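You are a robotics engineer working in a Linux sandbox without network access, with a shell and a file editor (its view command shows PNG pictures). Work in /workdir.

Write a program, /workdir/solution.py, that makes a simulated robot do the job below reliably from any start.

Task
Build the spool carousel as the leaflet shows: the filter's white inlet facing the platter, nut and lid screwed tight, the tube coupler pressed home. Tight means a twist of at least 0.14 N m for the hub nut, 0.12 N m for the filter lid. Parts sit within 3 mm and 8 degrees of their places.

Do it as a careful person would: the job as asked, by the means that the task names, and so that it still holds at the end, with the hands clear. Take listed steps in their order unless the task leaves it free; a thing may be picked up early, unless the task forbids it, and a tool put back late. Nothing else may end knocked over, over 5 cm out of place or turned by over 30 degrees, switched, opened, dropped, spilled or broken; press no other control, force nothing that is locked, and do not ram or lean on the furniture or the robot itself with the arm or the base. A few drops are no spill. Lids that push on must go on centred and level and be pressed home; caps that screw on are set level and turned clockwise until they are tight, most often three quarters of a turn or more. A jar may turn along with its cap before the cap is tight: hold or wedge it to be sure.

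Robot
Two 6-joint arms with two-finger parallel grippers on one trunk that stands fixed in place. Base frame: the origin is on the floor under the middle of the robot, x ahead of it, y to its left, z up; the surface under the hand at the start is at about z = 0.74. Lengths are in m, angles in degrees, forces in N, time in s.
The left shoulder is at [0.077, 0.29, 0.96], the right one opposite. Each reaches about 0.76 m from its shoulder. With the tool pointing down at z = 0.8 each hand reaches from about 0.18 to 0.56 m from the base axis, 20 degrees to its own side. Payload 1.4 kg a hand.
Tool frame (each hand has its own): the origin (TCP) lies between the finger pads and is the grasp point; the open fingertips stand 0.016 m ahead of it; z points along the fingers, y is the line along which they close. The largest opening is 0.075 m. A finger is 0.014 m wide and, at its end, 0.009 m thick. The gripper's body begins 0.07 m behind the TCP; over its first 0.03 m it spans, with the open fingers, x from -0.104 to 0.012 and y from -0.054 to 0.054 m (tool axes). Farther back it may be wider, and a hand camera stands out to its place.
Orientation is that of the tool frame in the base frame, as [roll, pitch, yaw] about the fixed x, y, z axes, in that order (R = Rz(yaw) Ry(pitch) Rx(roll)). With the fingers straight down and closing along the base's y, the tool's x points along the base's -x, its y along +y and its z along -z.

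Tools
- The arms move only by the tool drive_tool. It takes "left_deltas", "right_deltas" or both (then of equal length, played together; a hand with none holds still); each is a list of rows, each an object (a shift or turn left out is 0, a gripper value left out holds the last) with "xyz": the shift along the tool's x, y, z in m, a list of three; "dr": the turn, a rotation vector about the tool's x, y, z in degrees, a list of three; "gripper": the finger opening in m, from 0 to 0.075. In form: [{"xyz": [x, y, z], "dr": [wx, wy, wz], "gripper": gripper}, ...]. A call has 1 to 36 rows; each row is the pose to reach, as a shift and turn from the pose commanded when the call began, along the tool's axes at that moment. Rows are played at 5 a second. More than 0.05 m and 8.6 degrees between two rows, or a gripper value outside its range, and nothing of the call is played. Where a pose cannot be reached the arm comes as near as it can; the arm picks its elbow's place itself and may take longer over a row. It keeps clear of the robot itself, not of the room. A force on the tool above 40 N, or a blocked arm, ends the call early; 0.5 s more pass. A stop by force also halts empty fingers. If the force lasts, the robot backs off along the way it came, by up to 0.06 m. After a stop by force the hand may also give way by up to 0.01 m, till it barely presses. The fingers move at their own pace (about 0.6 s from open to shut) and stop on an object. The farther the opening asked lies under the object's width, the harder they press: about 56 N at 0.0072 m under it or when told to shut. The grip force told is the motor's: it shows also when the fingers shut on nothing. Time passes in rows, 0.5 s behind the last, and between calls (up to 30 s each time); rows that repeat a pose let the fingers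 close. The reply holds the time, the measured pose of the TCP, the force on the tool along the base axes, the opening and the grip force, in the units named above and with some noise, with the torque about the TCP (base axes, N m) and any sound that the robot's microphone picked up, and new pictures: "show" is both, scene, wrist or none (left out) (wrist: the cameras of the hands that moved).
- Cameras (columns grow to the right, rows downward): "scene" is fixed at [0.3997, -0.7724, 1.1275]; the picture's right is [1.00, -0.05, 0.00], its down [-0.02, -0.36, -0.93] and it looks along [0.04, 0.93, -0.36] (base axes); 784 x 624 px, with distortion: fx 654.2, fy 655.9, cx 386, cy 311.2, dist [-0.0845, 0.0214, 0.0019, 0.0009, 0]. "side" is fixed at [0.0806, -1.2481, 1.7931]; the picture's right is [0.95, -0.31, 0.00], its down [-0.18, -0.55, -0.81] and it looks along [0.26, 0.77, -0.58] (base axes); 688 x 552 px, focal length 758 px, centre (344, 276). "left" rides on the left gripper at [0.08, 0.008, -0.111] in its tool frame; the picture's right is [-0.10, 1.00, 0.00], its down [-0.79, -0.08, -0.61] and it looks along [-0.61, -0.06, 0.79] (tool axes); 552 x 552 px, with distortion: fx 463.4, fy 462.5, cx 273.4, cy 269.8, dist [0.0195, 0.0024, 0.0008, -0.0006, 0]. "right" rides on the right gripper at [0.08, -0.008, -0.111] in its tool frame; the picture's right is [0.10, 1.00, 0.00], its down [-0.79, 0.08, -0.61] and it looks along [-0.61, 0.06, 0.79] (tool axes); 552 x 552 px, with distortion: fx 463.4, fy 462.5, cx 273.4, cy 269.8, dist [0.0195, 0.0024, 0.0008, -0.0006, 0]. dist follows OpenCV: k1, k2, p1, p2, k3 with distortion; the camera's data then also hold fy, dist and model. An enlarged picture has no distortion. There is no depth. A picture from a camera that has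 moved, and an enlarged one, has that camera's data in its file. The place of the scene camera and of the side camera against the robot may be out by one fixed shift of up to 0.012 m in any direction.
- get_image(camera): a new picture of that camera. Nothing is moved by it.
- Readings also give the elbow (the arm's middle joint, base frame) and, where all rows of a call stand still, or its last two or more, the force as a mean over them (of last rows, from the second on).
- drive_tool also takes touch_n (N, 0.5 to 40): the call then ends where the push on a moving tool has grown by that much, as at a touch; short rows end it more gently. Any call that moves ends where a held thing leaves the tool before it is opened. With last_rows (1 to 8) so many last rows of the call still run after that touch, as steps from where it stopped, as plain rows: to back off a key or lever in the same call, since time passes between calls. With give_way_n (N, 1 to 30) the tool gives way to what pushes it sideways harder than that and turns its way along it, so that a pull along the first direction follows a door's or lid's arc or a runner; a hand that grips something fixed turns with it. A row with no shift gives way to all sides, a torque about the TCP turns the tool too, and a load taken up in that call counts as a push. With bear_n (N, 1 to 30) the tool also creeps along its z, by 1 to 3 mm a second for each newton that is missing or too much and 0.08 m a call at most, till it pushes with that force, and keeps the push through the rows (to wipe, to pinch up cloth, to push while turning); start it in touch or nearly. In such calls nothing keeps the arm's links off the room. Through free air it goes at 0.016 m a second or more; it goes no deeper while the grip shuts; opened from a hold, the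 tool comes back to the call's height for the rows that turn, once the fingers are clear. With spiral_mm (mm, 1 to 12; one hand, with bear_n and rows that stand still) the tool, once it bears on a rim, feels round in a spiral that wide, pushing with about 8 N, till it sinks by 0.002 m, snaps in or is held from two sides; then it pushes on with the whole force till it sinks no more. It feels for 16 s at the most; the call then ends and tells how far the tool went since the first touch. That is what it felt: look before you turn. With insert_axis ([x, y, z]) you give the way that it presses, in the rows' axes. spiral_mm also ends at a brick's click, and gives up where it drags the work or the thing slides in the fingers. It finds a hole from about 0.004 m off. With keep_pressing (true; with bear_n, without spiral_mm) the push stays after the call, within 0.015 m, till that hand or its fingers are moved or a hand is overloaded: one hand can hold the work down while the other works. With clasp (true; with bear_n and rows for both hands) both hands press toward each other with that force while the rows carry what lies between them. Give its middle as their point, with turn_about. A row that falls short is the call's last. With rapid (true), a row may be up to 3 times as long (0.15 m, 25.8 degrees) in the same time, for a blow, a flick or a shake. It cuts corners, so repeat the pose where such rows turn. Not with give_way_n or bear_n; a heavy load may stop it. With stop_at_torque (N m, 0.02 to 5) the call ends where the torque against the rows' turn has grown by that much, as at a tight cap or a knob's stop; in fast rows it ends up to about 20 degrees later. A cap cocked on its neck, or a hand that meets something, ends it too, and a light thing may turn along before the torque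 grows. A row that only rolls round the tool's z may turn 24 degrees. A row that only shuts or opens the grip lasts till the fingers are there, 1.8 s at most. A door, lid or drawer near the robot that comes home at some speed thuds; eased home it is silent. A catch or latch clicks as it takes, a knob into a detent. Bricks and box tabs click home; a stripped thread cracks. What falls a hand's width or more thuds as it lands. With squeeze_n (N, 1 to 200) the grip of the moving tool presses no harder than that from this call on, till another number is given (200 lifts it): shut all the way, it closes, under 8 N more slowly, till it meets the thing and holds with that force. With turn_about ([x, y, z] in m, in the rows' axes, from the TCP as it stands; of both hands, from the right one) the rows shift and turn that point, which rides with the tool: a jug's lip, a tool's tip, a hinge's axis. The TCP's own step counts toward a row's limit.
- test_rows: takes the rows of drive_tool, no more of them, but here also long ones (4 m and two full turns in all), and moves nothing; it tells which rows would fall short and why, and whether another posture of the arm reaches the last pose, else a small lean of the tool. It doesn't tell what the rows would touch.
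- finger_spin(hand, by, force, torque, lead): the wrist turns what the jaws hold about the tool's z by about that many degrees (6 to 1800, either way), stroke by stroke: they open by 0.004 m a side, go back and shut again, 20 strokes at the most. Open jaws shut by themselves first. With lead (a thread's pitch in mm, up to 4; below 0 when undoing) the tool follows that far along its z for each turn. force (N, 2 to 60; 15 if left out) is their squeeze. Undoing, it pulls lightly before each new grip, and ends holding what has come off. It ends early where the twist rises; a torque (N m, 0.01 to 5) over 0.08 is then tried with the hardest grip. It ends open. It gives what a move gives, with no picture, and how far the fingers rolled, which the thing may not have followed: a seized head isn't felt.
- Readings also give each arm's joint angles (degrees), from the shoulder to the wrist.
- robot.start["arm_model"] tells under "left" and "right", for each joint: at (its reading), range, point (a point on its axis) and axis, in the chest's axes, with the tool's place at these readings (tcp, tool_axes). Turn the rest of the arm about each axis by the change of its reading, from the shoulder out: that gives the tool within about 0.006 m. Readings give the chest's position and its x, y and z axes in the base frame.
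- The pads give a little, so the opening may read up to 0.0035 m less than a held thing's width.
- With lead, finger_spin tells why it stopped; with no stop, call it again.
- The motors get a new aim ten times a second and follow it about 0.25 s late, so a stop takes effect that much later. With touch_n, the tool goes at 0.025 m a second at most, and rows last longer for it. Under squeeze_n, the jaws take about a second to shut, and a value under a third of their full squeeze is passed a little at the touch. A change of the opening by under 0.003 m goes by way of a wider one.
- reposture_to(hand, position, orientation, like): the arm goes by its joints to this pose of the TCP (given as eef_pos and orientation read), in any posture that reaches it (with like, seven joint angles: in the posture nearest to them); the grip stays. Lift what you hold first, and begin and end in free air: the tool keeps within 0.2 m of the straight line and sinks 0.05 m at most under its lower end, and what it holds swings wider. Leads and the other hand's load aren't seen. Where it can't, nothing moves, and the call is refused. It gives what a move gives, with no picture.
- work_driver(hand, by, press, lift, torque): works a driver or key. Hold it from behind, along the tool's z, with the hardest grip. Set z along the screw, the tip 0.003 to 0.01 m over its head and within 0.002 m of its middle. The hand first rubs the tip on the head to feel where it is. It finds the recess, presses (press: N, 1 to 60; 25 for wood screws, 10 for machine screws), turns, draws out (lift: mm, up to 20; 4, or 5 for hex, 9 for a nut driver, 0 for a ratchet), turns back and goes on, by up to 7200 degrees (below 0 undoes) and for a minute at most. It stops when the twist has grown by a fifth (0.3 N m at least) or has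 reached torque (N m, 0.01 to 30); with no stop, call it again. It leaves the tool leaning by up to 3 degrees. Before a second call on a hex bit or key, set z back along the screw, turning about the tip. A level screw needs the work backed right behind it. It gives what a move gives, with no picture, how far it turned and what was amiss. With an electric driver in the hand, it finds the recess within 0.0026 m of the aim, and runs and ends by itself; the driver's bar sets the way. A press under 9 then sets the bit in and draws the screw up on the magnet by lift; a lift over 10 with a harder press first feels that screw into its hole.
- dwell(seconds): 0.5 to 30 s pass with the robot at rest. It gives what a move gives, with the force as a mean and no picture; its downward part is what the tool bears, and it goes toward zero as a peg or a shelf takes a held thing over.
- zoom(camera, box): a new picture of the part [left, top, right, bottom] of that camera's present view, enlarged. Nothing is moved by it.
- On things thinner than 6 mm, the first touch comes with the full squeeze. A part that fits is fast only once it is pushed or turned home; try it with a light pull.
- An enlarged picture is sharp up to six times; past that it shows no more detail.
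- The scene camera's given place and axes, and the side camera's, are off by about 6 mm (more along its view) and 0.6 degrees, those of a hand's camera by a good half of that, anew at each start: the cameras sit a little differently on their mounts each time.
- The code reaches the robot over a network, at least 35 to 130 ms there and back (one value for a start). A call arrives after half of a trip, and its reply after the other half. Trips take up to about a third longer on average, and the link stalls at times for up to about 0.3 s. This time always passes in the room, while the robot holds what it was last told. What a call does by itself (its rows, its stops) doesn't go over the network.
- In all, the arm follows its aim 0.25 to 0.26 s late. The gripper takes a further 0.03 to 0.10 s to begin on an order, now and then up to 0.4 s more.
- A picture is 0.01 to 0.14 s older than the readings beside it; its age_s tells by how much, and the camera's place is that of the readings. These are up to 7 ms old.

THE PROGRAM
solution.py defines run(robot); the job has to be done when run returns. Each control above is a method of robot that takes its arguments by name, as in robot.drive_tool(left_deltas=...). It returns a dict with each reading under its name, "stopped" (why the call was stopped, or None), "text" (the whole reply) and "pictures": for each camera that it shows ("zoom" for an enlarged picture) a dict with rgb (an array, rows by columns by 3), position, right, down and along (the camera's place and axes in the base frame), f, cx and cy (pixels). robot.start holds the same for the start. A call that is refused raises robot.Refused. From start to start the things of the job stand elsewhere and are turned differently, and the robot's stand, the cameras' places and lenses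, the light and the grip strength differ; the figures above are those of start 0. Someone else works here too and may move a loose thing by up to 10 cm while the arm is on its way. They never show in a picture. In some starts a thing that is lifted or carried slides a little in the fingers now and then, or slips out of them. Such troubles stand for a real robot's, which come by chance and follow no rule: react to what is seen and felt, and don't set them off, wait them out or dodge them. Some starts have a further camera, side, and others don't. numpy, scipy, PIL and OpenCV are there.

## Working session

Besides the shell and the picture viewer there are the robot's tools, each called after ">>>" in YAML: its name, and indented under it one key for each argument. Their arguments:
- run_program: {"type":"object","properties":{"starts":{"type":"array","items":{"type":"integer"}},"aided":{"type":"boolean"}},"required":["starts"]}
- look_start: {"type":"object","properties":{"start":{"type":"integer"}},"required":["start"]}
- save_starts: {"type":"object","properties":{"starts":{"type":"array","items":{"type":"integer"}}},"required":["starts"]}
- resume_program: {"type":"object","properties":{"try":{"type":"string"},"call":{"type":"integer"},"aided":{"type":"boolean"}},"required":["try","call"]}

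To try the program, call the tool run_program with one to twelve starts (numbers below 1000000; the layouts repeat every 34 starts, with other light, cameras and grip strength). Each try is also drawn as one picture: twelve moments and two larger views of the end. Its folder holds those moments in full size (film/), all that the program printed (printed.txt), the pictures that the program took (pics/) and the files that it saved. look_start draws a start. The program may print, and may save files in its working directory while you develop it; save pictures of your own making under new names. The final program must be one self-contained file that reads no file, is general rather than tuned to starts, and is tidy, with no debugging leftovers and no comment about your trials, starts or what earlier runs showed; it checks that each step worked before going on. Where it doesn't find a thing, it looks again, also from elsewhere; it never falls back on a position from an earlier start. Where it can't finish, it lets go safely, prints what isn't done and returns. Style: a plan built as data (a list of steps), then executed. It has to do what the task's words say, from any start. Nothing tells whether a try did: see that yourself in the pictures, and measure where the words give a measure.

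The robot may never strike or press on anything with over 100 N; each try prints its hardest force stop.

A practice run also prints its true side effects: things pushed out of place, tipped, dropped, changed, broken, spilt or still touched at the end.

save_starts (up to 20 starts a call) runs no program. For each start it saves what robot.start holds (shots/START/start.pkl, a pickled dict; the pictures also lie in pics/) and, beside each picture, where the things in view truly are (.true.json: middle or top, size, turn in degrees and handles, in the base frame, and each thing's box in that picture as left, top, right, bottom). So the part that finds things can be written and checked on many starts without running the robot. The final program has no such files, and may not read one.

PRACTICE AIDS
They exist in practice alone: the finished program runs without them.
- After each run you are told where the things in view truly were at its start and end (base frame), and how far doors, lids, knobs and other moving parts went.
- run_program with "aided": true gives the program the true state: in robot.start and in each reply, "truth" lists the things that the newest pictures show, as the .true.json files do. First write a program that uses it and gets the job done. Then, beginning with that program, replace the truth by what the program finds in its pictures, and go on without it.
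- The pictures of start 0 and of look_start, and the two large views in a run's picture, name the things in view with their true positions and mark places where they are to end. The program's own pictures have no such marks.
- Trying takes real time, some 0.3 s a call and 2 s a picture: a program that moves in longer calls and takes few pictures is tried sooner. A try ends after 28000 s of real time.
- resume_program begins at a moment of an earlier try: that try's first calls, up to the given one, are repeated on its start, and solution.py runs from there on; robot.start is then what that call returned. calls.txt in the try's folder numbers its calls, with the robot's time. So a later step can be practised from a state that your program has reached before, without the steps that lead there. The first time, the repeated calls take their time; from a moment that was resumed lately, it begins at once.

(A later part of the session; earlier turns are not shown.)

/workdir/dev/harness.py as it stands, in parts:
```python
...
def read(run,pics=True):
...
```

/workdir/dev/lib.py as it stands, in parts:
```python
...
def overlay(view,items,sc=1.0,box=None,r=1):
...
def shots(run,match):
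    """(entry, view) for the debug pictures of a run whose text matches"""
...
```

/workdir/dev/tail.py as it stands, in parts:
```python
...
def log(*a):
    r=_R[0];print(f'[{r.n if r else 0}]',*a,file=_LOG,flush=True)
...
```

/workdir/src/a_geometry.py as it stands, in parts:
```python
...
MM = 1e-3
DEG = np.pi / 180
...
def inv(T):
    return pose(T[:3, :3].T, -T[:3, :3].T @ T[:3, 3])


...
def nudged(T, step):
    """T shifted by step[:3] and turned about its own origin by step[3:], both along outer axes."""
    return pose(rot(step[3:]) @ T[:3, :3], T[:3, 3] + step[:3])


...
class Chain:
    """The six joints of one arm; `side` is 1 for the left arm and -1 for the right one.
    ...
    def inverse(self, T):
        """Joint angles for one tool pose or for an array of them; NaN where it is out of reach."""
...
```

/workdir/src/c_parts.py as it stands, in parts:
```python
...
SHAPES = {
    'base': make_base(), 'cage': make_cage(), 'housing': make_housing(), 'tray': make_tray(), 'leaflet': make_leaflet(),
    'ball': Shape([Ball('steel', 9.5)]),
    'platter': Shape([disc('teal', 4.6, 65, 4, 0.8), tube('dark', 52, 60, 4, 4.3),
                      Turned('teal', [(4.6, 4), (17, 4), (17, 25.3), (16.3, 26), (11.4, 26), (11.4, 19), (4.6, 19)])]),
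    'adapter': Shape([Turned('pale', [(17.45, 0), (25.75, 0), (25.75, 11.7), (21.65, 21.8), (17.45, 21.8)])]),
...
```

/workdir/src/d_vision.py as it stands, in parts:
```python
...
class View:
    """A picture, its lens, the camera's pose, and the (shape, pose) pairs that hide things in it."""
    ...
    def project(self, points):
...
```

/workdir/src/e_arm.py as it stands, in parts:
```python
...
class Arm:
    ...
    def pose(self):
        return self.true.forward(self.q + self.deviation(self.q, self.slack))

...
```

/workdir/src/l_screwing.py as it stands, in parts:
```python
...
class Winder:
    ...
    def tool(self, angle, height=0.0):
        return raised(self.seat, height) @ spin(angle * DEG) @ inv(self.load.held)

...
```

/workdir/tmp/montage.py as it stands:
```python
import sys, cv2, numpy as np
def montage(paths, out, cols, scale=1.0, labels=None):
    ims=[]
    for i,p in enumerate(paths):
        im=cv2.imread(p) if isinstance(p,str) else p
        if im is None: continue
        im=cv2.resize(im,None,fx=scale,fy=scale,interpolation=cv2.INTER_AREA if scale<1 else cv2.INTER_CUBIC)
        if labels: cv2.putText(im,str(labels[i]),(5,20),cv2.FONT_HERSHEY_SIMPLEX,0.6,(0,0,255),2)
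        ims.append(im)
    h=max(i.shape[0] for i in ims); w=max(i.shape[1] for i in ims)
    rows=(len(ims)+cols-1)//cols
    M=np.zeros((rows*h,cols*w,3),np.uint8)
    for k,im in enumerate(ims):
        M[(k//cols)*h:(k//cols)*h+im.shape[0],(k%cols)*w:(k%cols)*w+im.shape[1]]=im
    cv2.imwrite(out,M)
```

View /workdir/tmp/m.png

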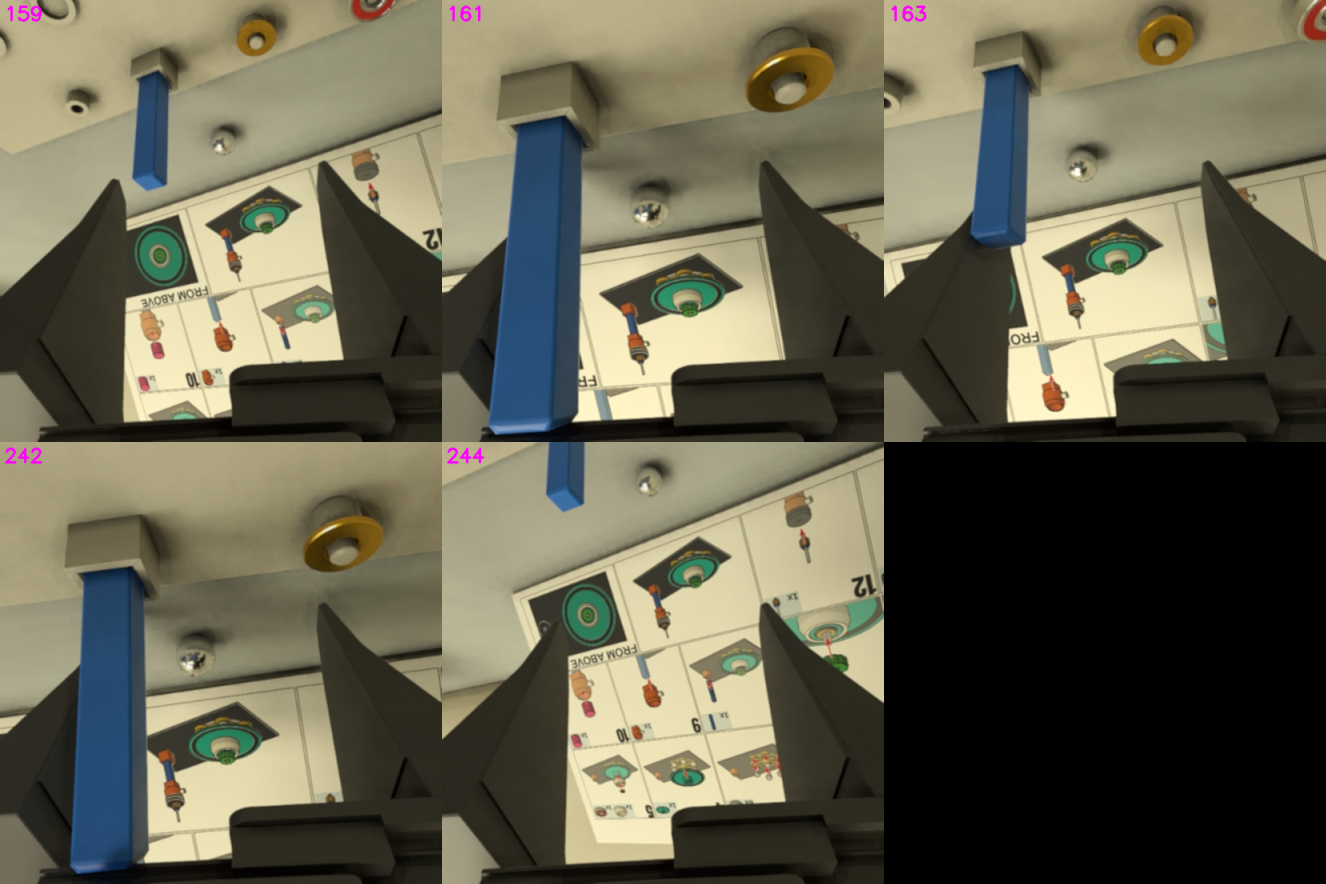

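```bash
cd /workdir/dev; sed -n 50,70p lib.py; python3 - <<'E'
from lib import *
I=[]
for e,v in shots('028_start15','^ball'):
    if e['n'] in (159,161,242,335,355,358):
        print(e['n'],'ball',e['T'][:3,3]/MM,'eye',v.eye/MM,'tool',v.tool[:3,3]/MM if hasattr(v,'tool') else '', 'axis',v.place[:3,2],list(e.keys()))
        print([ (round(a.height/MM),b[:3,3]/MM) for a,b in e['others']])
        I.append(overlay(v,[(a,b) for a,b in e['others']]+[(SHAPES['ball'],e['T'])]))
montage([cv2.resize(i,(450,450)) for i in I],'/workdir/tmp/m.png',3,.8)
E
```

```text
def shots(run,match):
    """(entry, view) for the debug pictures of a run whose text matches"""
    f=open(f'/workdir/runs/{run}/fits.pkl','rb');E=[]
    while True:
        try:E.append(pickle.load(f))
        except EOFError:break
    E=[e for e in E if re.search(match,e['text'])];want={e['n'] for e in E}|{e['n']-1 for e in E};pics={};n=-1
    for nm,kw,r in read(run,False):
        if isinstance(r,dict):
            n+=1
            if n in want: pics[n]=r['pictures']
    for e in E:
        wide=e['text'].startswith('base')
        c=[p for k in(e['n'],e['n']-1) for nm,p in pics.get(k,{}).items() if (nm!='zoom')==wide]
        if not c: continue
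        p=dict(c[0],rgb=cv2.imdecode(c[0]['rgb'],1))
        v=View(p,e['place'],[(Hand(e['opening']),e['tool']),(SHELF,np.eye(4))],e.get('white',(.85,.87,.78)));v.tool=e['tool'];v.source=(p,None,None,e['opening'])
        k,T,ot=e['poses'][0];e.update(kind=k,T=T,others=[(SHAPES[a],b) for a,b in ot]);yield e,v
def log(*a): print(*a)
def show(*a): pass
def side_look(*a): pass
159 ball [669.56  83.09 740.1 ] eye [467.8  164.3  922.04] tool [573.06 118.51 859.93] axis [ 0.82 -0.35 -0.46] ['text', 'n', 'place', 'tool', 'opening', 'white', 'poses', 'kind', 'T', 'others']
[(67, array([417.7 , 122.28, 740.33])), (265, array([765.82, -33.45, 740.  ])), (80, array([591.85,  75.19, 746.  ])), (21, array([564.94,  76.21, 740.  ]))]
161 ball [679.68  82.65 740.08] eye [540.34 107.46 836.5 ] tool [662.12  83.29 795.86] axis [ 0.94 -0.18 -0.3 ] ['text', 'n', 'place', 'tool', 'opening', 'white', 'poses', 'kind', 'T', 'others']
[(67, array([417.7 , 122.28, 740.33])), (265, array([765.82, -33.45, 740.  ])), (80, array([591.85,  75.19, 746.  ])), (21, array([564.94,  76.21, 740.  ]))]
242 ball [681.98  68.88 739.97] eye [542.3   99.9  845.76] tool [670.93  84.85 816.13] axis [ 0.96 -0.1  -0.28] ['text', 'n', 'place', 'tool', 'opening', 'white', 'poses', 'kind', 'T', 'others']
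[(67, array([417.7 , 122.28, 740.33])), (265, array([765.82, -33.45, 740.  ])), (80, array([591.85,  75.19, 746.  ])), (21, array([564.94,  76.21, 740.  ]))]
335 ball [669.13  83.45 739.96] eye [466.24 165.12 923.58] tool [571.72 119.58 861.48] axis [ 0.82 -0.35 -0.46] ['text', 'n', 'place', 'tool', 'opening', 'white', 'poses', 'kind', 'T', 'others']
[(67, array([417.7 , 122.28, 740.33])), (265, array([765.82, -33.45, 740.  ])), (80, array([591.85,  75.19, 746.  ])), (21, array([564.94,  76.21, 740.  ]))]
355 ball [672.19  81.38 739.73] eye [560.17 150.92 825.03] tool [665.2   81.55 792.33] axis [ 0.81 -0.54 -0.23] ['text', 'n', 'place', 'tool', 'opening', 'white', 'poses', 'kind', 'T', 'others']
[(67, array([417.7 , 122.28, 740.33])), (265, array([765.82, -33.45, 740.  ])), (21, array([564.94,  76.21, 740.  ]))]
358 ball [670.71  83.38 739.49] eye [562.04 160.33 808.82] tool [664.72  85.78 777.33] axis [ 0.79 -0.57 -0.22] ['text', 'n', 'place', 'tool', 'opening', 'white', 'poses', 'kind', 'T', 'others']
[(67, array([417.7 , 122.28, 740.33])), (265, array([765.82, -33.45, 740.  ])), (2, array([592.59, 135.81, 756.  ])), (21, array([564.94,  76.21, 740.  ]))]
```

```bash
cd /workdir/dev; python3 - <<'E'
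from lib import *
I=[];W={}
for i,(nm,kw,r) in enumerate(read('028_start15')):
    if i+1 in(159,161,163,242) and 'left' in r.get('pictures',{}): W[i+1]=r['pictures']['left'];print(i+1,r['pictures']['left'].get('age_s'))
    if i>245: break
for e,v in shots('028_start15','^ball'):
    if e['n'] in (159,161,242):
        w=View(W[e['n']]);w.place=v.place@inv(v.told)@w.told
        I.append(overlay(w,[(a,b) for a,b in e['others']]+[(SHAPES['ball'],pose(p=[.67,.082,.74]))]))
montage(I,'/workdir/tmp/m.png',3,.85)
E
```

```text
159 0.019
161 0.021
163 0.044
242 0.042
```

View /workdir/tmp/m.png

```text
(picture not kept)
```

```bash
cd /workdir/dev; export OMP_NUM_THREADS=1; python3 - <<'E'
from lib import *
W={};Q={};last=None;K={}
R=[]
for i,(nm,kw,r) in enumerate(read('028_start15')):
    if i+1 in(159,161,163,242) and 'left' in r.get('pictures',{}): W[i+1]=r['pictures']['left']
    if isinstance(r,dict) and 'left_joint angles' in r: Q[i+1]=np.array(r['left_joint angles'])[[0,1,3,4,5,6]]
    if i+1 in (161,242): print(i+1,[(x['xyz'],x['dr']) for x in kw['left_deltas']][-5:], r['t'])
    if i+1 in (160,162,241,243): print(i+1,'zoom place',r['pictures']['zoom']['position'],r.get('t'))
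    if i>245: break
ch=Chain(1)
for e,v in shots('028_start15','^ball'):
    if e['n'] in (161,242):
        w=View(W[e['n']]);w.place=v.place@inv(v.told)@w.told;print('wide told',w.told[:3,3]);P0=w.place.copy();w.blockers=[]
        tray=[b for a,b in e['others'] if a is SHAPES['tray']][0];post=[b for a,b in e['others'] if a is SHAPES['post']][0]
        S={161:[(690-469,221),(837-469,84),(567-469,443)],242:[(1146-938,230),(1302-938,107),(1053-938,447)]}[e['n']]
        px=np.array(S)/.85;X=np.array([[.670,.082,.7495],[.5926,.1358,.758],[*post[:2,3],.826]])
        def f(x):
            w.place=nudged(P0,x);return np.r_[(w.project(X)-px).ravel(),x[3:]/DEG*.5]
        x=least_squares(f,np.zeros(6),x_scale=.01).x;print(e['n'],x[:3]/MM,x[3:]/DEG,f(x))
        T=nudged(P0,x)@inv(P0)@v.tool;print('  q',Q[e['n']],'model',ch.inverse(v.tool)/DEG,'real',ch.inverse(T)/DEG)
E
```

```text
160 zoom place [0.46 0.16 0.92] None
161 [([-0.0677, -0.0126, 0.0594], [-5.85, -10.38, -9.95]), ([-0.0521, -0.0123, 0.0862], [-6.0, -9.41, -9.86]), ([-0.0457, -0.0123, 0.1004], [-6.0, -9.41, -9.86]), ([-0.0457, -0.0123, 0.1004], [-6.0, -9.41, -9.86]), ([-0.0457, -0.0123, 0.1004], [-6.0, -9.41, -9.86])] 386.8
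162 zoom place [0.53 0.1  0.84] None
241 zoom place [0.46 0.16 0.93] None
242 [([-0.0664, -0.0158, 0.0591], [-7.56, -10.32, -14.36]), ([-0.0584, -0.006, 0.0829], [-8.09, -10.33, -15.1]), ([-0.0464, -0.0059, 0.1005], [-8.26, -9.47, -14.99]), ([-0.0464, -0.0059, 0.1005], [-8.26, -9.47, -14.99]), ([-0.0464, -0.0059, 0.1005], [-8.26, -9.47, -14.99])] 594.3
243 zoom place [0.54 0.09 0.85] None
wide told [0.53 0.1  0.84]
161 [-22.67  10.61 -16.78] [ 1.58  5.48 -0.69] [ 0.01 -0.4  -0.01  0.12  0.01  0.07  0.79  2.74 -0.35]
  q [22.1 74.7 30.9 34.7 98.9 13. ] model [21.02   nan   nan   nan 97.57 10.85] real [20.83 80.99 23.43 46.84 96.69 10.34]
wide told [0.54 0.09 0.86]
242 [-33.95  11.09 -31.1 ] [ 3.67  8.61 -0.99] [ 0.04 -0.67 -0.01  0.23 -0.01  0.1   1.84  4.3  -0.5 ]
  q [ 22.1  74.4  27.9  36.1 101.9  17.7] model [ 21.05    nan    nan    nan 100.48  15.52] real [ 21.43  81.47  22.43  48.95 100.41  14.82]
```

```bash
cd /workdir; grep -H -E 'q3 [123][0-9]$|q3 4[0-4]$' runs/02[378]_start*/log.txt | cut -c6-80 | head -30; cd dev; python3 - <<'E'
from lib import *
for run in ['028_start15','028_start20','028_start22','027_start8','027_start14']:
  n=0
  for i,(nm,kw,r) in enumerate(read(run,False)):
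    if isinstance(r,dict):
        n+=1
        for h in('left','right'):
            if h+'_deltas' in kw:
                q=np.array(r[h+'_joint angles'])[[0,1,3,4,5,6]]
                if q[2]<38 or q[1]>72: print(run,n,h,q,r[h+'_wrist_force'],list(r['pictures']))
E
```

```text
023_start0/log.txt:[217]   down [ 0.39  0.37 -1.74] q3 33
023_start0/log.txt:[276]   down [1.14 0.12 0.53] q3 41
023_start0/log.txt:[289]   down [ 7.92 -4.15  8.13] q3 36
023_start0/log.txt:[328]   down [-1.21 -0.99 -2.75] q3 43
023_start0/log.txt:[388]   down [ 0.07  0.32 -0.24] q3 43
023_start0/log.txt:[591]   down [-0.2  -1.08  0.28] q3 42
023_start0/log.txt:[752]   down [0.85 0.28 1.21] q3 42
023_start1/log.txt:[116]   before [-0.6   0.98  7.92] q3 44
023_start2/log.txt:[123]   before [0.14 0.74 9.16] q3 44
023_start2/log.txt:[199]   down [-0.34 -0.11  0.53] q3 44
023_start2/log.txt:[224]   down [ 2.42 -0.15  0.47] q3 39
023_start2/log.txt:[517]   before [-0.14 -1.22 19.65] q3 44
023_start3/log.txt:[176]   down [ 3.08 -2.52  5.15] q3 43
023_start3/log.txt:[288]   down [-0.12 -0.18  0.86] q3 37
023_start3/log.txt:[297]   before [ 0.99  0.92 21.82] q3 33
023_start3/log.txt:[542]   down [-0.05 -0.11  0.57] q3 43
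023_start4/log.txt:[170]   before [-0.59  0.83  3.72] q3 33
023_start4/log.txt:[194]   before [1.66 0.57 6.47] q3 39
023_start4/log.txt:[272]   down [-0.51 -0.97 -0.37] q3 43
023_start4/log.txt:[292]   down [-0.4   0.24  0.34] q3 39
023_start4/log.txt:[452]   down [ 0.34 -0.3   0.82] q3 41
023_start5/log.txt:[254]   down [-0.58 -0.37  0.02] q3 41
023_start5/log.txt:[453]   down [-0.08  0.21  0.29] q3 42
023_start6/log.txt:[153]   down [-0.15 -0.04 -0.12] q3 43
028_start16/log.txt:[167]   down [0.18 0.1  1.48] q3 44
028_start18/log.txt:[138]   before [ 0.52  0.49 10.38] q3 44
028_start19/log.txt:[265]   down [ 3.01 -0.4   3.63] q3 44
028_start19/log.txt:[488]   before [-0.06  0.8  20.07] q3 42
028_start20/log.txt:[233]   down [-1.45  0.97 -0.92] q3 36
028_start20/log.txt:[258]   down [ 6.94 -0.16  5.23] q3 36
028_start15 31 right [47.1 62.2 31.9 80.8 92.9 44.7] [-6.1, -5.9, -0.8] ['right']
028_start15 161 left [22.1 74.7 30.9 34.7 98.9 13. ] [-13.2, 5.3, 0.6] ['left']
028_start15 163 left [21.6 71.1 30.4 47.4 98.  12.9] [-1.8, 0.6, -1.3] ['left']
028_start15 242 left [ 22.1  74.4  27.9  36.1 101.9  17.7] [-10.7, 4.3, 3.2] ['left']
028_start20 228 left [49.3 73.1 38.  68.8 69.6 87.1] [-5.5, 6.0, 0.4] []
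028_start20 230 left [49.3 76.7 36.7 66.3 69.9 86.2] [5.9, -5.6, 1.2] []
028_start20 231 left [49.3 76.2 37.9 66.7 69.6 86.1] [-0.9, 3.4, 2.0] []
028_start20 232 left [49.3 77.2 35.6 67.5 69.6 86.1] [2.0, -0.1, 0.6] []
028_start20 233 left [49.3 75.2 38.6 65.9 69.6 85.7] [-0.7, 2.2, 1.2] []
028_start20 234 left [49.3 76.9 36.4 67.5 69.7 86. ] [-4.1, 6.8, 2.0] []
028_start20 235 left [49.2 76.7 36.6 67.4 69.6 86. ] [-2.1, 2.4, 0.5] []
028_start20 236 left [48.9 73.9 34.3 72.7 69.7 86.1] [-1.1, -0.2, -1.5] []
028_start20 249 left [ -0.4  68.3  30.   76.5  72.8 100.3] [5.9, 0.3, 0.3] []
028_start20 253 left [ -1.4  74.5  36.   65.2  71.3 101.2] [-9.1, -1.2, 1.3] []
028_start20 255 left [ -1.2  73.1  41.6  60.1  71.6 103.4] [8.7, 1.3, -2.2] []
028_start20 256 left [ -1.1  72.8  42.5  59.4  71.5 103.4] [1.7, 1.5, 0.2] []
028_start20 257 left [ -1.1  73.7  39.2  62.   71.5 103.4] [-2.3, -0.4, 0.7] []
028_start20 258 left [ -1.1  73.5  41.3  60.1  71.5 103.4] [3.4, 0.8, 0.7] []
028_start20 259 left [ -1.2  75.1  36.   62.9  71.5 103.4] [0.6, 0.7, 1.4] []
028_start20 260 left [ -1.2  75.2  34.8  63.5  71.5 103.4] [3.0, 1.1, 0.3] []
028_start20 261 left [ -1.3  75.5  33.7  63.8  71.5 103.4] [3.9, 0.0, 1.0] []
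028_start20 263 left [ -1.3  75.2  32.1  65.6  71.5 103.4] [-2.8, -0.3, -0.4] ['left']
028_start20 500 right [ 54.9  68.   36.7  57.9 120.7  56.3] [-4.1, -7.0, 0.0] []
028_start22 31 right [47.5 64.2 28.8 86.3 94.9 45.2] [3.0, 3.7, 1.7] ['right']
028_start22 176 right [ 14.1  73.6  47.7  17.4  78.4 -15.1] [4.6, 0.4, 0.3] []
028_start22 177 right [ 14.1  73.8  47.4  17.5  78.5 -15.1] [-3.5, -0.2, 0.3] []
028_start22 286 left [  7.3  72.7  43.8  54.8  69.9 105.7] [1.2, -1.0, 0.8] []
028_start22 287 left [  7.5  72.6  44.4  54.3  69.9 105.2] [-12.8, 1.3, 1.5] []
028_start22 288 left [  7.4  72.9  42.2  55.8  69.9 105.1] [-1.4, 0.0, 1.9] []
028_start22 289 left [  7.4  72.5  43.8  55.3  69.9 105.3] [-8.3, 0.5, 1.7] []
028_start22 290 left [  7.4  73.3  42.6  55.4  69.9 105.3] [2.3, 0.2, 0.8] []
028_start22 291 left [  7.3  73.1  42.   55.8  69.7 105.3] [7.5, -0.3, 2.0] []
028_start22 292 left [  7.3  72.5  41.4  56.2  69.7 105.3] [-7.6, 1.1, 1.1] []
028_start22 293 left [  7.3  73.1  43.5  55.1  69.7 105.3] [-1.7, -0.3, 1.0] []
028_start22 294 left [  7.4  72.4  44.1  54.7  70.1 105.3] [2.2, -1.0, 2.1] []
028_start22 295 left [  7.4  72.5  43.4  54.9  69.8 105.3] [1.7, 1.0, 1.7] []
028_start22 296 left [  7.3  72.7  44.   54.4  69.8 105.2] [-1.5, -0.2, 2.2] []
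028_start22 297 left [  7.3  72.7  43.3  55.1  69.8 105.2] [1.1, 1.1, 0.5] []
028_start22 298 left [  7.3  72.5  43.3  55.1  69.8 105.2] [-5.7, 1.0, 0.3] []
028_start22 581 right [ 41.7  62.3  34.9  82.5 105.6  75.5] [-3.7, -4.7, 3.2] []
028_start22 582 right [ 41.6  62.7  34.   83.1 105.7  75.5] [-3.6, -3.6, -2.0] []
028_start22 592 right [ 41.8  61.9  36.1  81.7 105.7  75.6] [-4.8, -4.6, 2.1] []
028_start22 593 right [ 41.6  61.7  36.3  81.5 105.7  75.5] [1.9, 1.6, 1.0] []
028_start22 600 right [ 41.7  62.8  34.2  82.9 105.8  75.8] [-6.9, -8.4, 2.5] []
028_start22 601 right [ 41.7  63.1  33.7  83.3 105.8  75.7] [-3.5, -3.9, -1.7] []
028_start22 608 right [ 41.8  62.4  34.7  82.8 106.   75.8] [-3.8, -5.5, 2.4] []
028_start22 609 right [ 41.8  62.5  34.4  83.1 106.1  75.8] [-1.2, -2.3, -0.8] []
028_start22 622 right [ 41.7  61.7  36.4  81.5 105.7  75.9] [-4.3, -5.8, 1.9] []
028_start22 623 right [ 41.6  61.8  36.1  81.5 105.8  75.8] [-1.9, -2.1, -1.0] []
027_start8 235 right [ 24.6  74.4  36.5  70.9 108.1 -99.2] [0.6, -0.1, 1.3] ['right']
027_start8 237 right [ 24.5  75.4  35.6  71.3 108.1 -99.3] [-6.0, -2.8, -0.1] []
027_start8 238 right [ 25.   72.3  45.   65.1 108.1 -97.8] [9.8, 4.2, -1.8] []
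027_start8 273 right [ 47.1  66.9  35.8  76.9  78.4 104.4] [8.4, 8.7, -1.6] []
027_start14 192 left [ 43.2  68.1  34.6  68.2 127.9  78.4] [0.0, 0.1, 0.5] ['left']
027_start14 306 left [ 43.1  68.3  35.3  67.7 127.7  78.4] [5.5, -6.3, 0.4] ['left']
027_start14 402 left [ 43.2  67.7  36.   67.5 128.   78.6] [5.2, -4.8, -1.2] ['left']
```

```bash
cd /workdir; grep -E 'calibration|agree' runs/028_start22/log.txt runs/028_start15/log.txt | cut -c6-170; awk '/STEP bearing/{p=1} p{print;n++} n>14{exit}' runs/028_start20/log.txt | cut -c1-110; awk '/STEP washer/{p=1} p{print;n++} n>12{exit}' runs/028_start18/log.txt | cut -c1-110; cd dev; python3 - <<'E'
from lib import *
for i,(nm,kw,r) in enumerate(read('028_start15',False)):
    if i+1 in (161,242): print(r['text'][:1500]);break
E
cat tail.py | head -60
```

```text
028_start22/log.txt:[31] right calibration [ 0.8  0.6  0.8  0.6  0.8  0.4 25.5  0.4] [0.82 0.86 0.79 0.79 0.83 0.8  0.81 0.78]
028_start22/log.txt:[31]   agree (1.0 19.6 0.0 | -0.0 0.0 -0.8)
028_start22/log.txt:[41] left calibration [0.7 1.2 0.4 0.8 1.1 0.5 0.7 0.7] [0.9  0.86 0.82 0.85 0.87 0.89 0.91 0.91]
028_start22/log.txt:[41]   agree (-25.1 -3.2 -0.0 | 0.0 0.0 -0.3)
028_start15/log.txt:[31] right calibration [0.2 0.5 0.4 0.7 0.3 0.4 0.5 0.4] [0.95 0.94 0.94 0.93 0.94 0.93 0.91 0.93]
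028_start15/log.txt:[31]   agree (-18.9 16.4 0.0 | -0.0 0.0 -1.4)
028_start15/log.txt:[41] left calibration [0.9 0.3 0.9 0.6 0.6 0.9] [0.81 0.85 0.83 0.78 0.87 0.81]
028_start15/log.txt:[41]   agree (-16.2 -2.2 0.0 | 0.0 0.0 0.1)
[247] STEP bearing t 494.6
[247] bearing left 5.74 at 619 226 776 yaw -252 pitch -20 
[250]   measure bearing 0.92 0.98 139 (-0.2 0.2 -0.4 | 0.1 0.1 -2.6)
[250]   grasp 6.76 at 619 225 775 yaw -256 pitch -20
[253]   measure bearing 0.93 0.98 133 (0.7 -0.2 -0.4 | 0.1 -0.0 1.9)
[253]   grasp 5.86 at 620 225 775 yaw -254 pitch -20
[258]   down [ 6.94 -0.16  5.23] q3 36
[259]   shut 0.3 40.6 [9.77 0.03 9.32]
[260] TROUBLE the fingers did not get hold of the bearing
[262] bearing left 6.38 at 617 222 775 yaw -4 pitch 20 
[264]   measure bearing 0.82 0.98 132 (0.6 0.1 -0.4 | 0.0 0.2 0.6)
[264]   measure bearing 0.70 0.98 132 (-0.2 0.1 0.4 | -0.2 0.2 -0.6)
[264]   grasp 6.48 at 617 222 774 yaw -4 pitch 20
[267]   measure bearing 0.71 0.98 131 (-0.9 -0.3 -0.3 | 0.0 0.2 0.3)
[267]   measure bearing 0.50 0.98 133 (-2.3 -0.1 0.8 | -0.2 0.0 -1.9)
[268] STEP washer t 534.5
[268] washer left 6.43 at 623 160 769 yaw -8 pitch 25 
[270]   measure washer 0.91 0.95 54 (0.0 0.2 0.3 | -0.1 -0.2 0.4)
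[270]   grasp 6.19 at 624 162 769 yaw -12 pitch 25
[273]   measure washer 0.95 0.96 44 (-3.0 0.3 -0.9 | 0.2 0.5 -1.3)
[273]   grasp 6.22 at 621 163 768 yaw -13 pitch 25
[279]   down [ 0.79 -0.35  3.27] q3 50
[280]   shut 6.4 25.6 [ 3.54 -1.11  6.97]
[281] TROUBLE the fingers did not get hold of the washer
[285]   measure washer 0.95 0.97 45 (0.7 -0.1 -0.3 | -0.0 -0.1 -0.3)
[285] washer left 7.26 at 623 165 768 yaw -55 pitch 30 
[287]   measure washer 0.95 0.99 46 (0.3 0.1 -0.0 | -0.0 -0.2 -0.1)
[287]   grasp 7.34 at 625 165 768 yaw -52 pitch 30
t: 386.8
left_eef_pos: [0.6655, 0.0712, 0.8101]
left_orientation: [-177.9, 40.5, 174.9]
left_wrist_force: [-13.2, 5.3, 0.6]
left_mean force: [-9.84, 4.66, 2.3]
left_torque: [-0.04, -0.07, -0.07]
left_grip_width: 0.0751
left_gripper_force: 0.0
left_joint angles: [22.1, 74.7, 0.0, 30.9, 34.7, 98.9, 13.0]
left_elbow: [0.3143, 0.1964, 1.0296]
right_eef_pos: [0.2752, -0.332, 1.0493]
right_orientation: [-179.7, 14.7, -177.9]
right_wrist_force: [0.0, 0.2, -0.5]
right_mean force: [0.36, -0.02, 0.15]
right_torque: [-0.03, -0.01, -0.01]
right_grip_width: 0.0753
right_gripper_force: 0.1
right_joint angles: [-8.2, -13.4, 0.0, 99.6, 79.3, 87.7, -10.0]
right_elbow: [0.0173, -0.2966, 1.2167]
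left joints allow a turn about the tool's z of: [130.0, -100.0]
chest position: [-0.0, -0.0001, 0.9599]
chest axes: [[1.0, 0.0, 0.0], [0.0, 1.0, 0.0], [0.0, 0.0, 1.0]]
import os,glob,io,traceback
_LOG=open('log.txt','w');_N=[0];_R=[None]
def log(*a):
    r=_R[0];print(f'[{r.n if r else 0}]',*a,file=_LOG,flush=True)
def step_text(T,T0,axes=None):
    d=difference(T,T0);d=d if axes is None else axes.T@d
    return '(%.1f %.1f %.1f | %.1f %.1f %.1f)'%(*d[:3]/MM,*d[3:]/DEG)
def tool_text(T): return 'at %.0f %.0f %.0f yaw %.0f pitch %.0f'%(*T[:3,3]/MM,bearing(T[:3,1])/DEG-90,-np.arctan2(T[2,0],-T[2,2])/DEG)
def show(view,text,items):
    os.makedirs('dbg',exist_ok=True);im=view.rgb[:,:,::-1].copy()
    for shape,T,others in items:
        P,D,w=outline(view,shape,T,others)
        for p,x in zip(view.project(apply(T,P)) if len(P) else [],w): cv2.circle(im,tuple(int(round(v*8)) for v in p),8,(0,0,255) if x>.9 else (255,128,0),-1,cv2.LINE_AA,3)
    cv2.putText(im,f'{_R[0].n} {text}',(5,22),0,.7,(255,0,255),2);_N[0]+=1
    cv2.imwrite(f'dbg/{_R[0].n:04d}_{_N[0]:03d}_{text.split()[0]}.jpg',im)
    pickle.dump(dict(text=text,n=_R[0].n,place=view.place,tool=view.tool,opening=view.source[3],white=np.median(view.rgb[::9,::9]/(view.balanced[::9,::9]+1e-3),(0,1)),poses=[(next((k for k,s in SHAPES.items() if s is sh),None),T,[(next((k for k,s in SHAPES.items() if s is o),None),To) for o,To in ot]) for sh,T,ot in items]),_FITS);_FITS.flush()
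_FITS=open('fits.pkl','wb')
SIDE=False;RETRY=True
def sound(arm): return ' '.join(f'{k}: {v}' for k,v in arm.reply.items() if not k.startswith(('left','right','chest')) and k not in('t','text','pictures') and v is not None)[:150]
def side_look(arm,point,r=.035):
    if not SIDE: return
    v=View(_R[0].scene);u,w=v.project(point).astype(int).tolist();h=max(int(r/v.pixel_size(point)),40)
    im=arm.robot.zoom(camera='scene',box=[u-h,w-h,u+h,w+h])['pictures']['zoom']['rgb']
    os.makedirs('dbg',exist_ok=True);cv2.imwrite(f'dbg/{_R[0].n:04d}_side.jpg',np.asarray(im)[:,:,::-1])
class _P(pickle.Pickler):
    def persistent_id(s,o):
        if o is _R[0]: return 'robot'
        if isinstance(o,type) and globals().get(o.__name__) is o and o.__module__==__name__: return o.__name__
class _U(pickle.Unpickler):
    def persistent_load(s,k): return _R[0] if k=='robot' else globals()[k]
def _key(r): return '%.2f_%.4f_%.4f'%(r['t'],r['left_eef_pos'][0],r['right_eef_pos'][0])
def checkpoint(bench,i):
    r=_R[0];reply=r.dwell(seconds=.5);os.makedirs('/workdir/state',exist_ok=True)
    for a in bench.arms: a.take(reply)
    _P(open(f'/workdir/state/{_key(reply)}.pkl','wb')).dump((bench,i,r.scene,r.n));log('CHECKPOINT step',i,'t',reply['t'],'real %.0f'%(time.time()-_T0))
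def begin(robot):
    global _T0;_T0=time.time()
    r=_R[0]=Rec(robot);f=f'/workdir/state/{_key(robot.start)}.pkl'
    if robot.start['t']>0:
        bench,i,r.scene,r.n=_U(open(f,'rb')).load();return bench,i
    r.scene=robot.start['pictures']['scene'];bench=Fitter(r,PLAN);bench.prepare();return bench,0
```

```bash
cd /workdir; for d in runs/02[78]_start*; do echo -n "${d:5} "; awk '/STEP coupler/{p=1} p&&/sunk|press|eased/{s=$0; sub(/^[^[]*\[[0-9]*\] */,"",s); match(s,/\[[^]]*\]/); t=substr(s,RSTART+1,RLENGTH-2); split(t,a," "); printf "%s%.0f/%.1f%s ", ($2=="sunk"?"S":$2=="eased"?"E":""), sqrt(a[1]^2+a[2]^2), a[3], ($0~/snap/?"*":"")}' $d/log.txt; echo; done; python3 - <<'E'
import glob,re,collections
D=collections.defaultdict(list)
for f in sorted(glob.glob('runs/028_start*/log.txt')):
    L=open(f).read().split('\n')
    for i,l in enumerate(L):
        if ('STEP' in l or 'END' in l) and 'measure' in L[i-1]:
            w=L[i-1].split();D[w[2]].append(f'{w[3]}/{w[4]}')
for k,v in D.items(): print(k,' '.join(sorted(v)[:9]))
E
```

```text
027_start10 S0/4.7 1/4.8 0/4.3 3/1.4 1/-1.6* 3/-4.2 E1/-0.6 
027_start11 S1/4.7 1/4.9 1/2.8 0/-0.6* 0/-1.4 E1/0.4 
027_start12 S1/5.2 1/5.1 1/3.6 2/-0.8* 3/-2.5 E1/0.0 
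027_start13 S1/5.8 1/5.9 2/5.1 2/2.4 0/-1.0* 1/-3.6 E2/-1.6 
027_start14 
027_start7 S1/4.6 0/4.2 2/2.4 3/-1.4* 3/-2.4 E1/-0.1 
027_start8 
027_start9 S1/3.7 1/3.7 2/3.0 0/-0.7* 3/-1.8 E2/0.0 
028_start15 S3/3.6 1/3.2 1/1.5 2/-1.7* 3/-4.4 E2/-1.8 
028_start16 S4/6.4 1/6.0 1/3.6 5/-0.9* 4/-6.1 E2/-1.4 
028_start17 S2/5.4 0/4.2 2/3.1 4/-2.2* 3/-5.5 E3/-0.4 
028_start18 S2/5.1 1/4.7 0/4.3 1/2.3 0/-1.4* 2/-4.9 E1/-2.2 
028_start19 
028_start20 S6/6.5 3/6.4 1/5.8 2/4.7 1/4.0 1/-4.0 3/-6.2 4/-11.3 E1/-2.4 2/4.7 3/2.6 2/-1.6* 4/-3.2 E1/-0.6 
028_start21 S1/4.5 1/4.5 1/3.5 3/-0.4* 2/-1.2 E1/1.4 
028_start22 S5/5.4 0/5.0 2/2.7 2/-1.4* 2/-4.4 E1/-1.4 
cage 0.71/0.98 0.75/0.98 0.79/0.99 0.83/0.98 0.83/0.99 0.85/0.98 0.88/0.98 0.88/0.98
ball 0.47/1.00 0.53/1.00 0.54/1.00 0.56/1.00 0.57/1.00 0.57/1.00 0.58/1.00 0.60/1.00 0.60/1.00
platter 0.60/0.97 0.72/0.96 0.75/0.97 0.82/0.97 0.86/0.96 0.89/0.97 0.93/0.97 0.94/0.96
adapter 0.91/0.99 0.91/0.99 0.93/0.87 0.93/0.99 0.94/0.96 0.94/0.99 0.94/0.99 0.94/0.99
bearing 0.81/0.95 0.86/0.97 0.87/0.95 0.91/0.94 0.92/0.98 0.94/0.95 0.94/0.97 0.96/0.97
washer 0.93/0.88 0.93/0.99 0.95/0.85 0.95/0.87 0.95/0.93 0.95/0.97 0.96/0.87 0.97/0.96
nut 0.80/0.96 0.85/0.98 0.86/0.98 0.93/0.96 0.94/0.99 0.95/0.95 0.96/0.96 1.00/0.99
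post 0.31/0.58 0.59/0.95 0.87/0.75 0.87/0.93 0.89/0.93 0.92/0.93 0.94/0.98 0.96/0.95
housing 0.79/0.99 0.82/0.88 0.83/0.99 0.84/0.88 0.84/0.98 0.90/0.98 0.94/0.81
felt 0.76/0.95 0.86/0.89 0.86/0.99 0.92/0.98 0.94/0.96 0.98/0.99 1.00/0.99
lid 0.81/0.93 0.90/0.94 0.95/0.98 0.96/0.99 0.97/0.99 0.97/0.99 0.98/0.99
coupler 0.89/0.74 0.89/0.80 0.93/0.72 0.93/0.78 0.94/0.90 0.95/0.78 0.96/0.86
```

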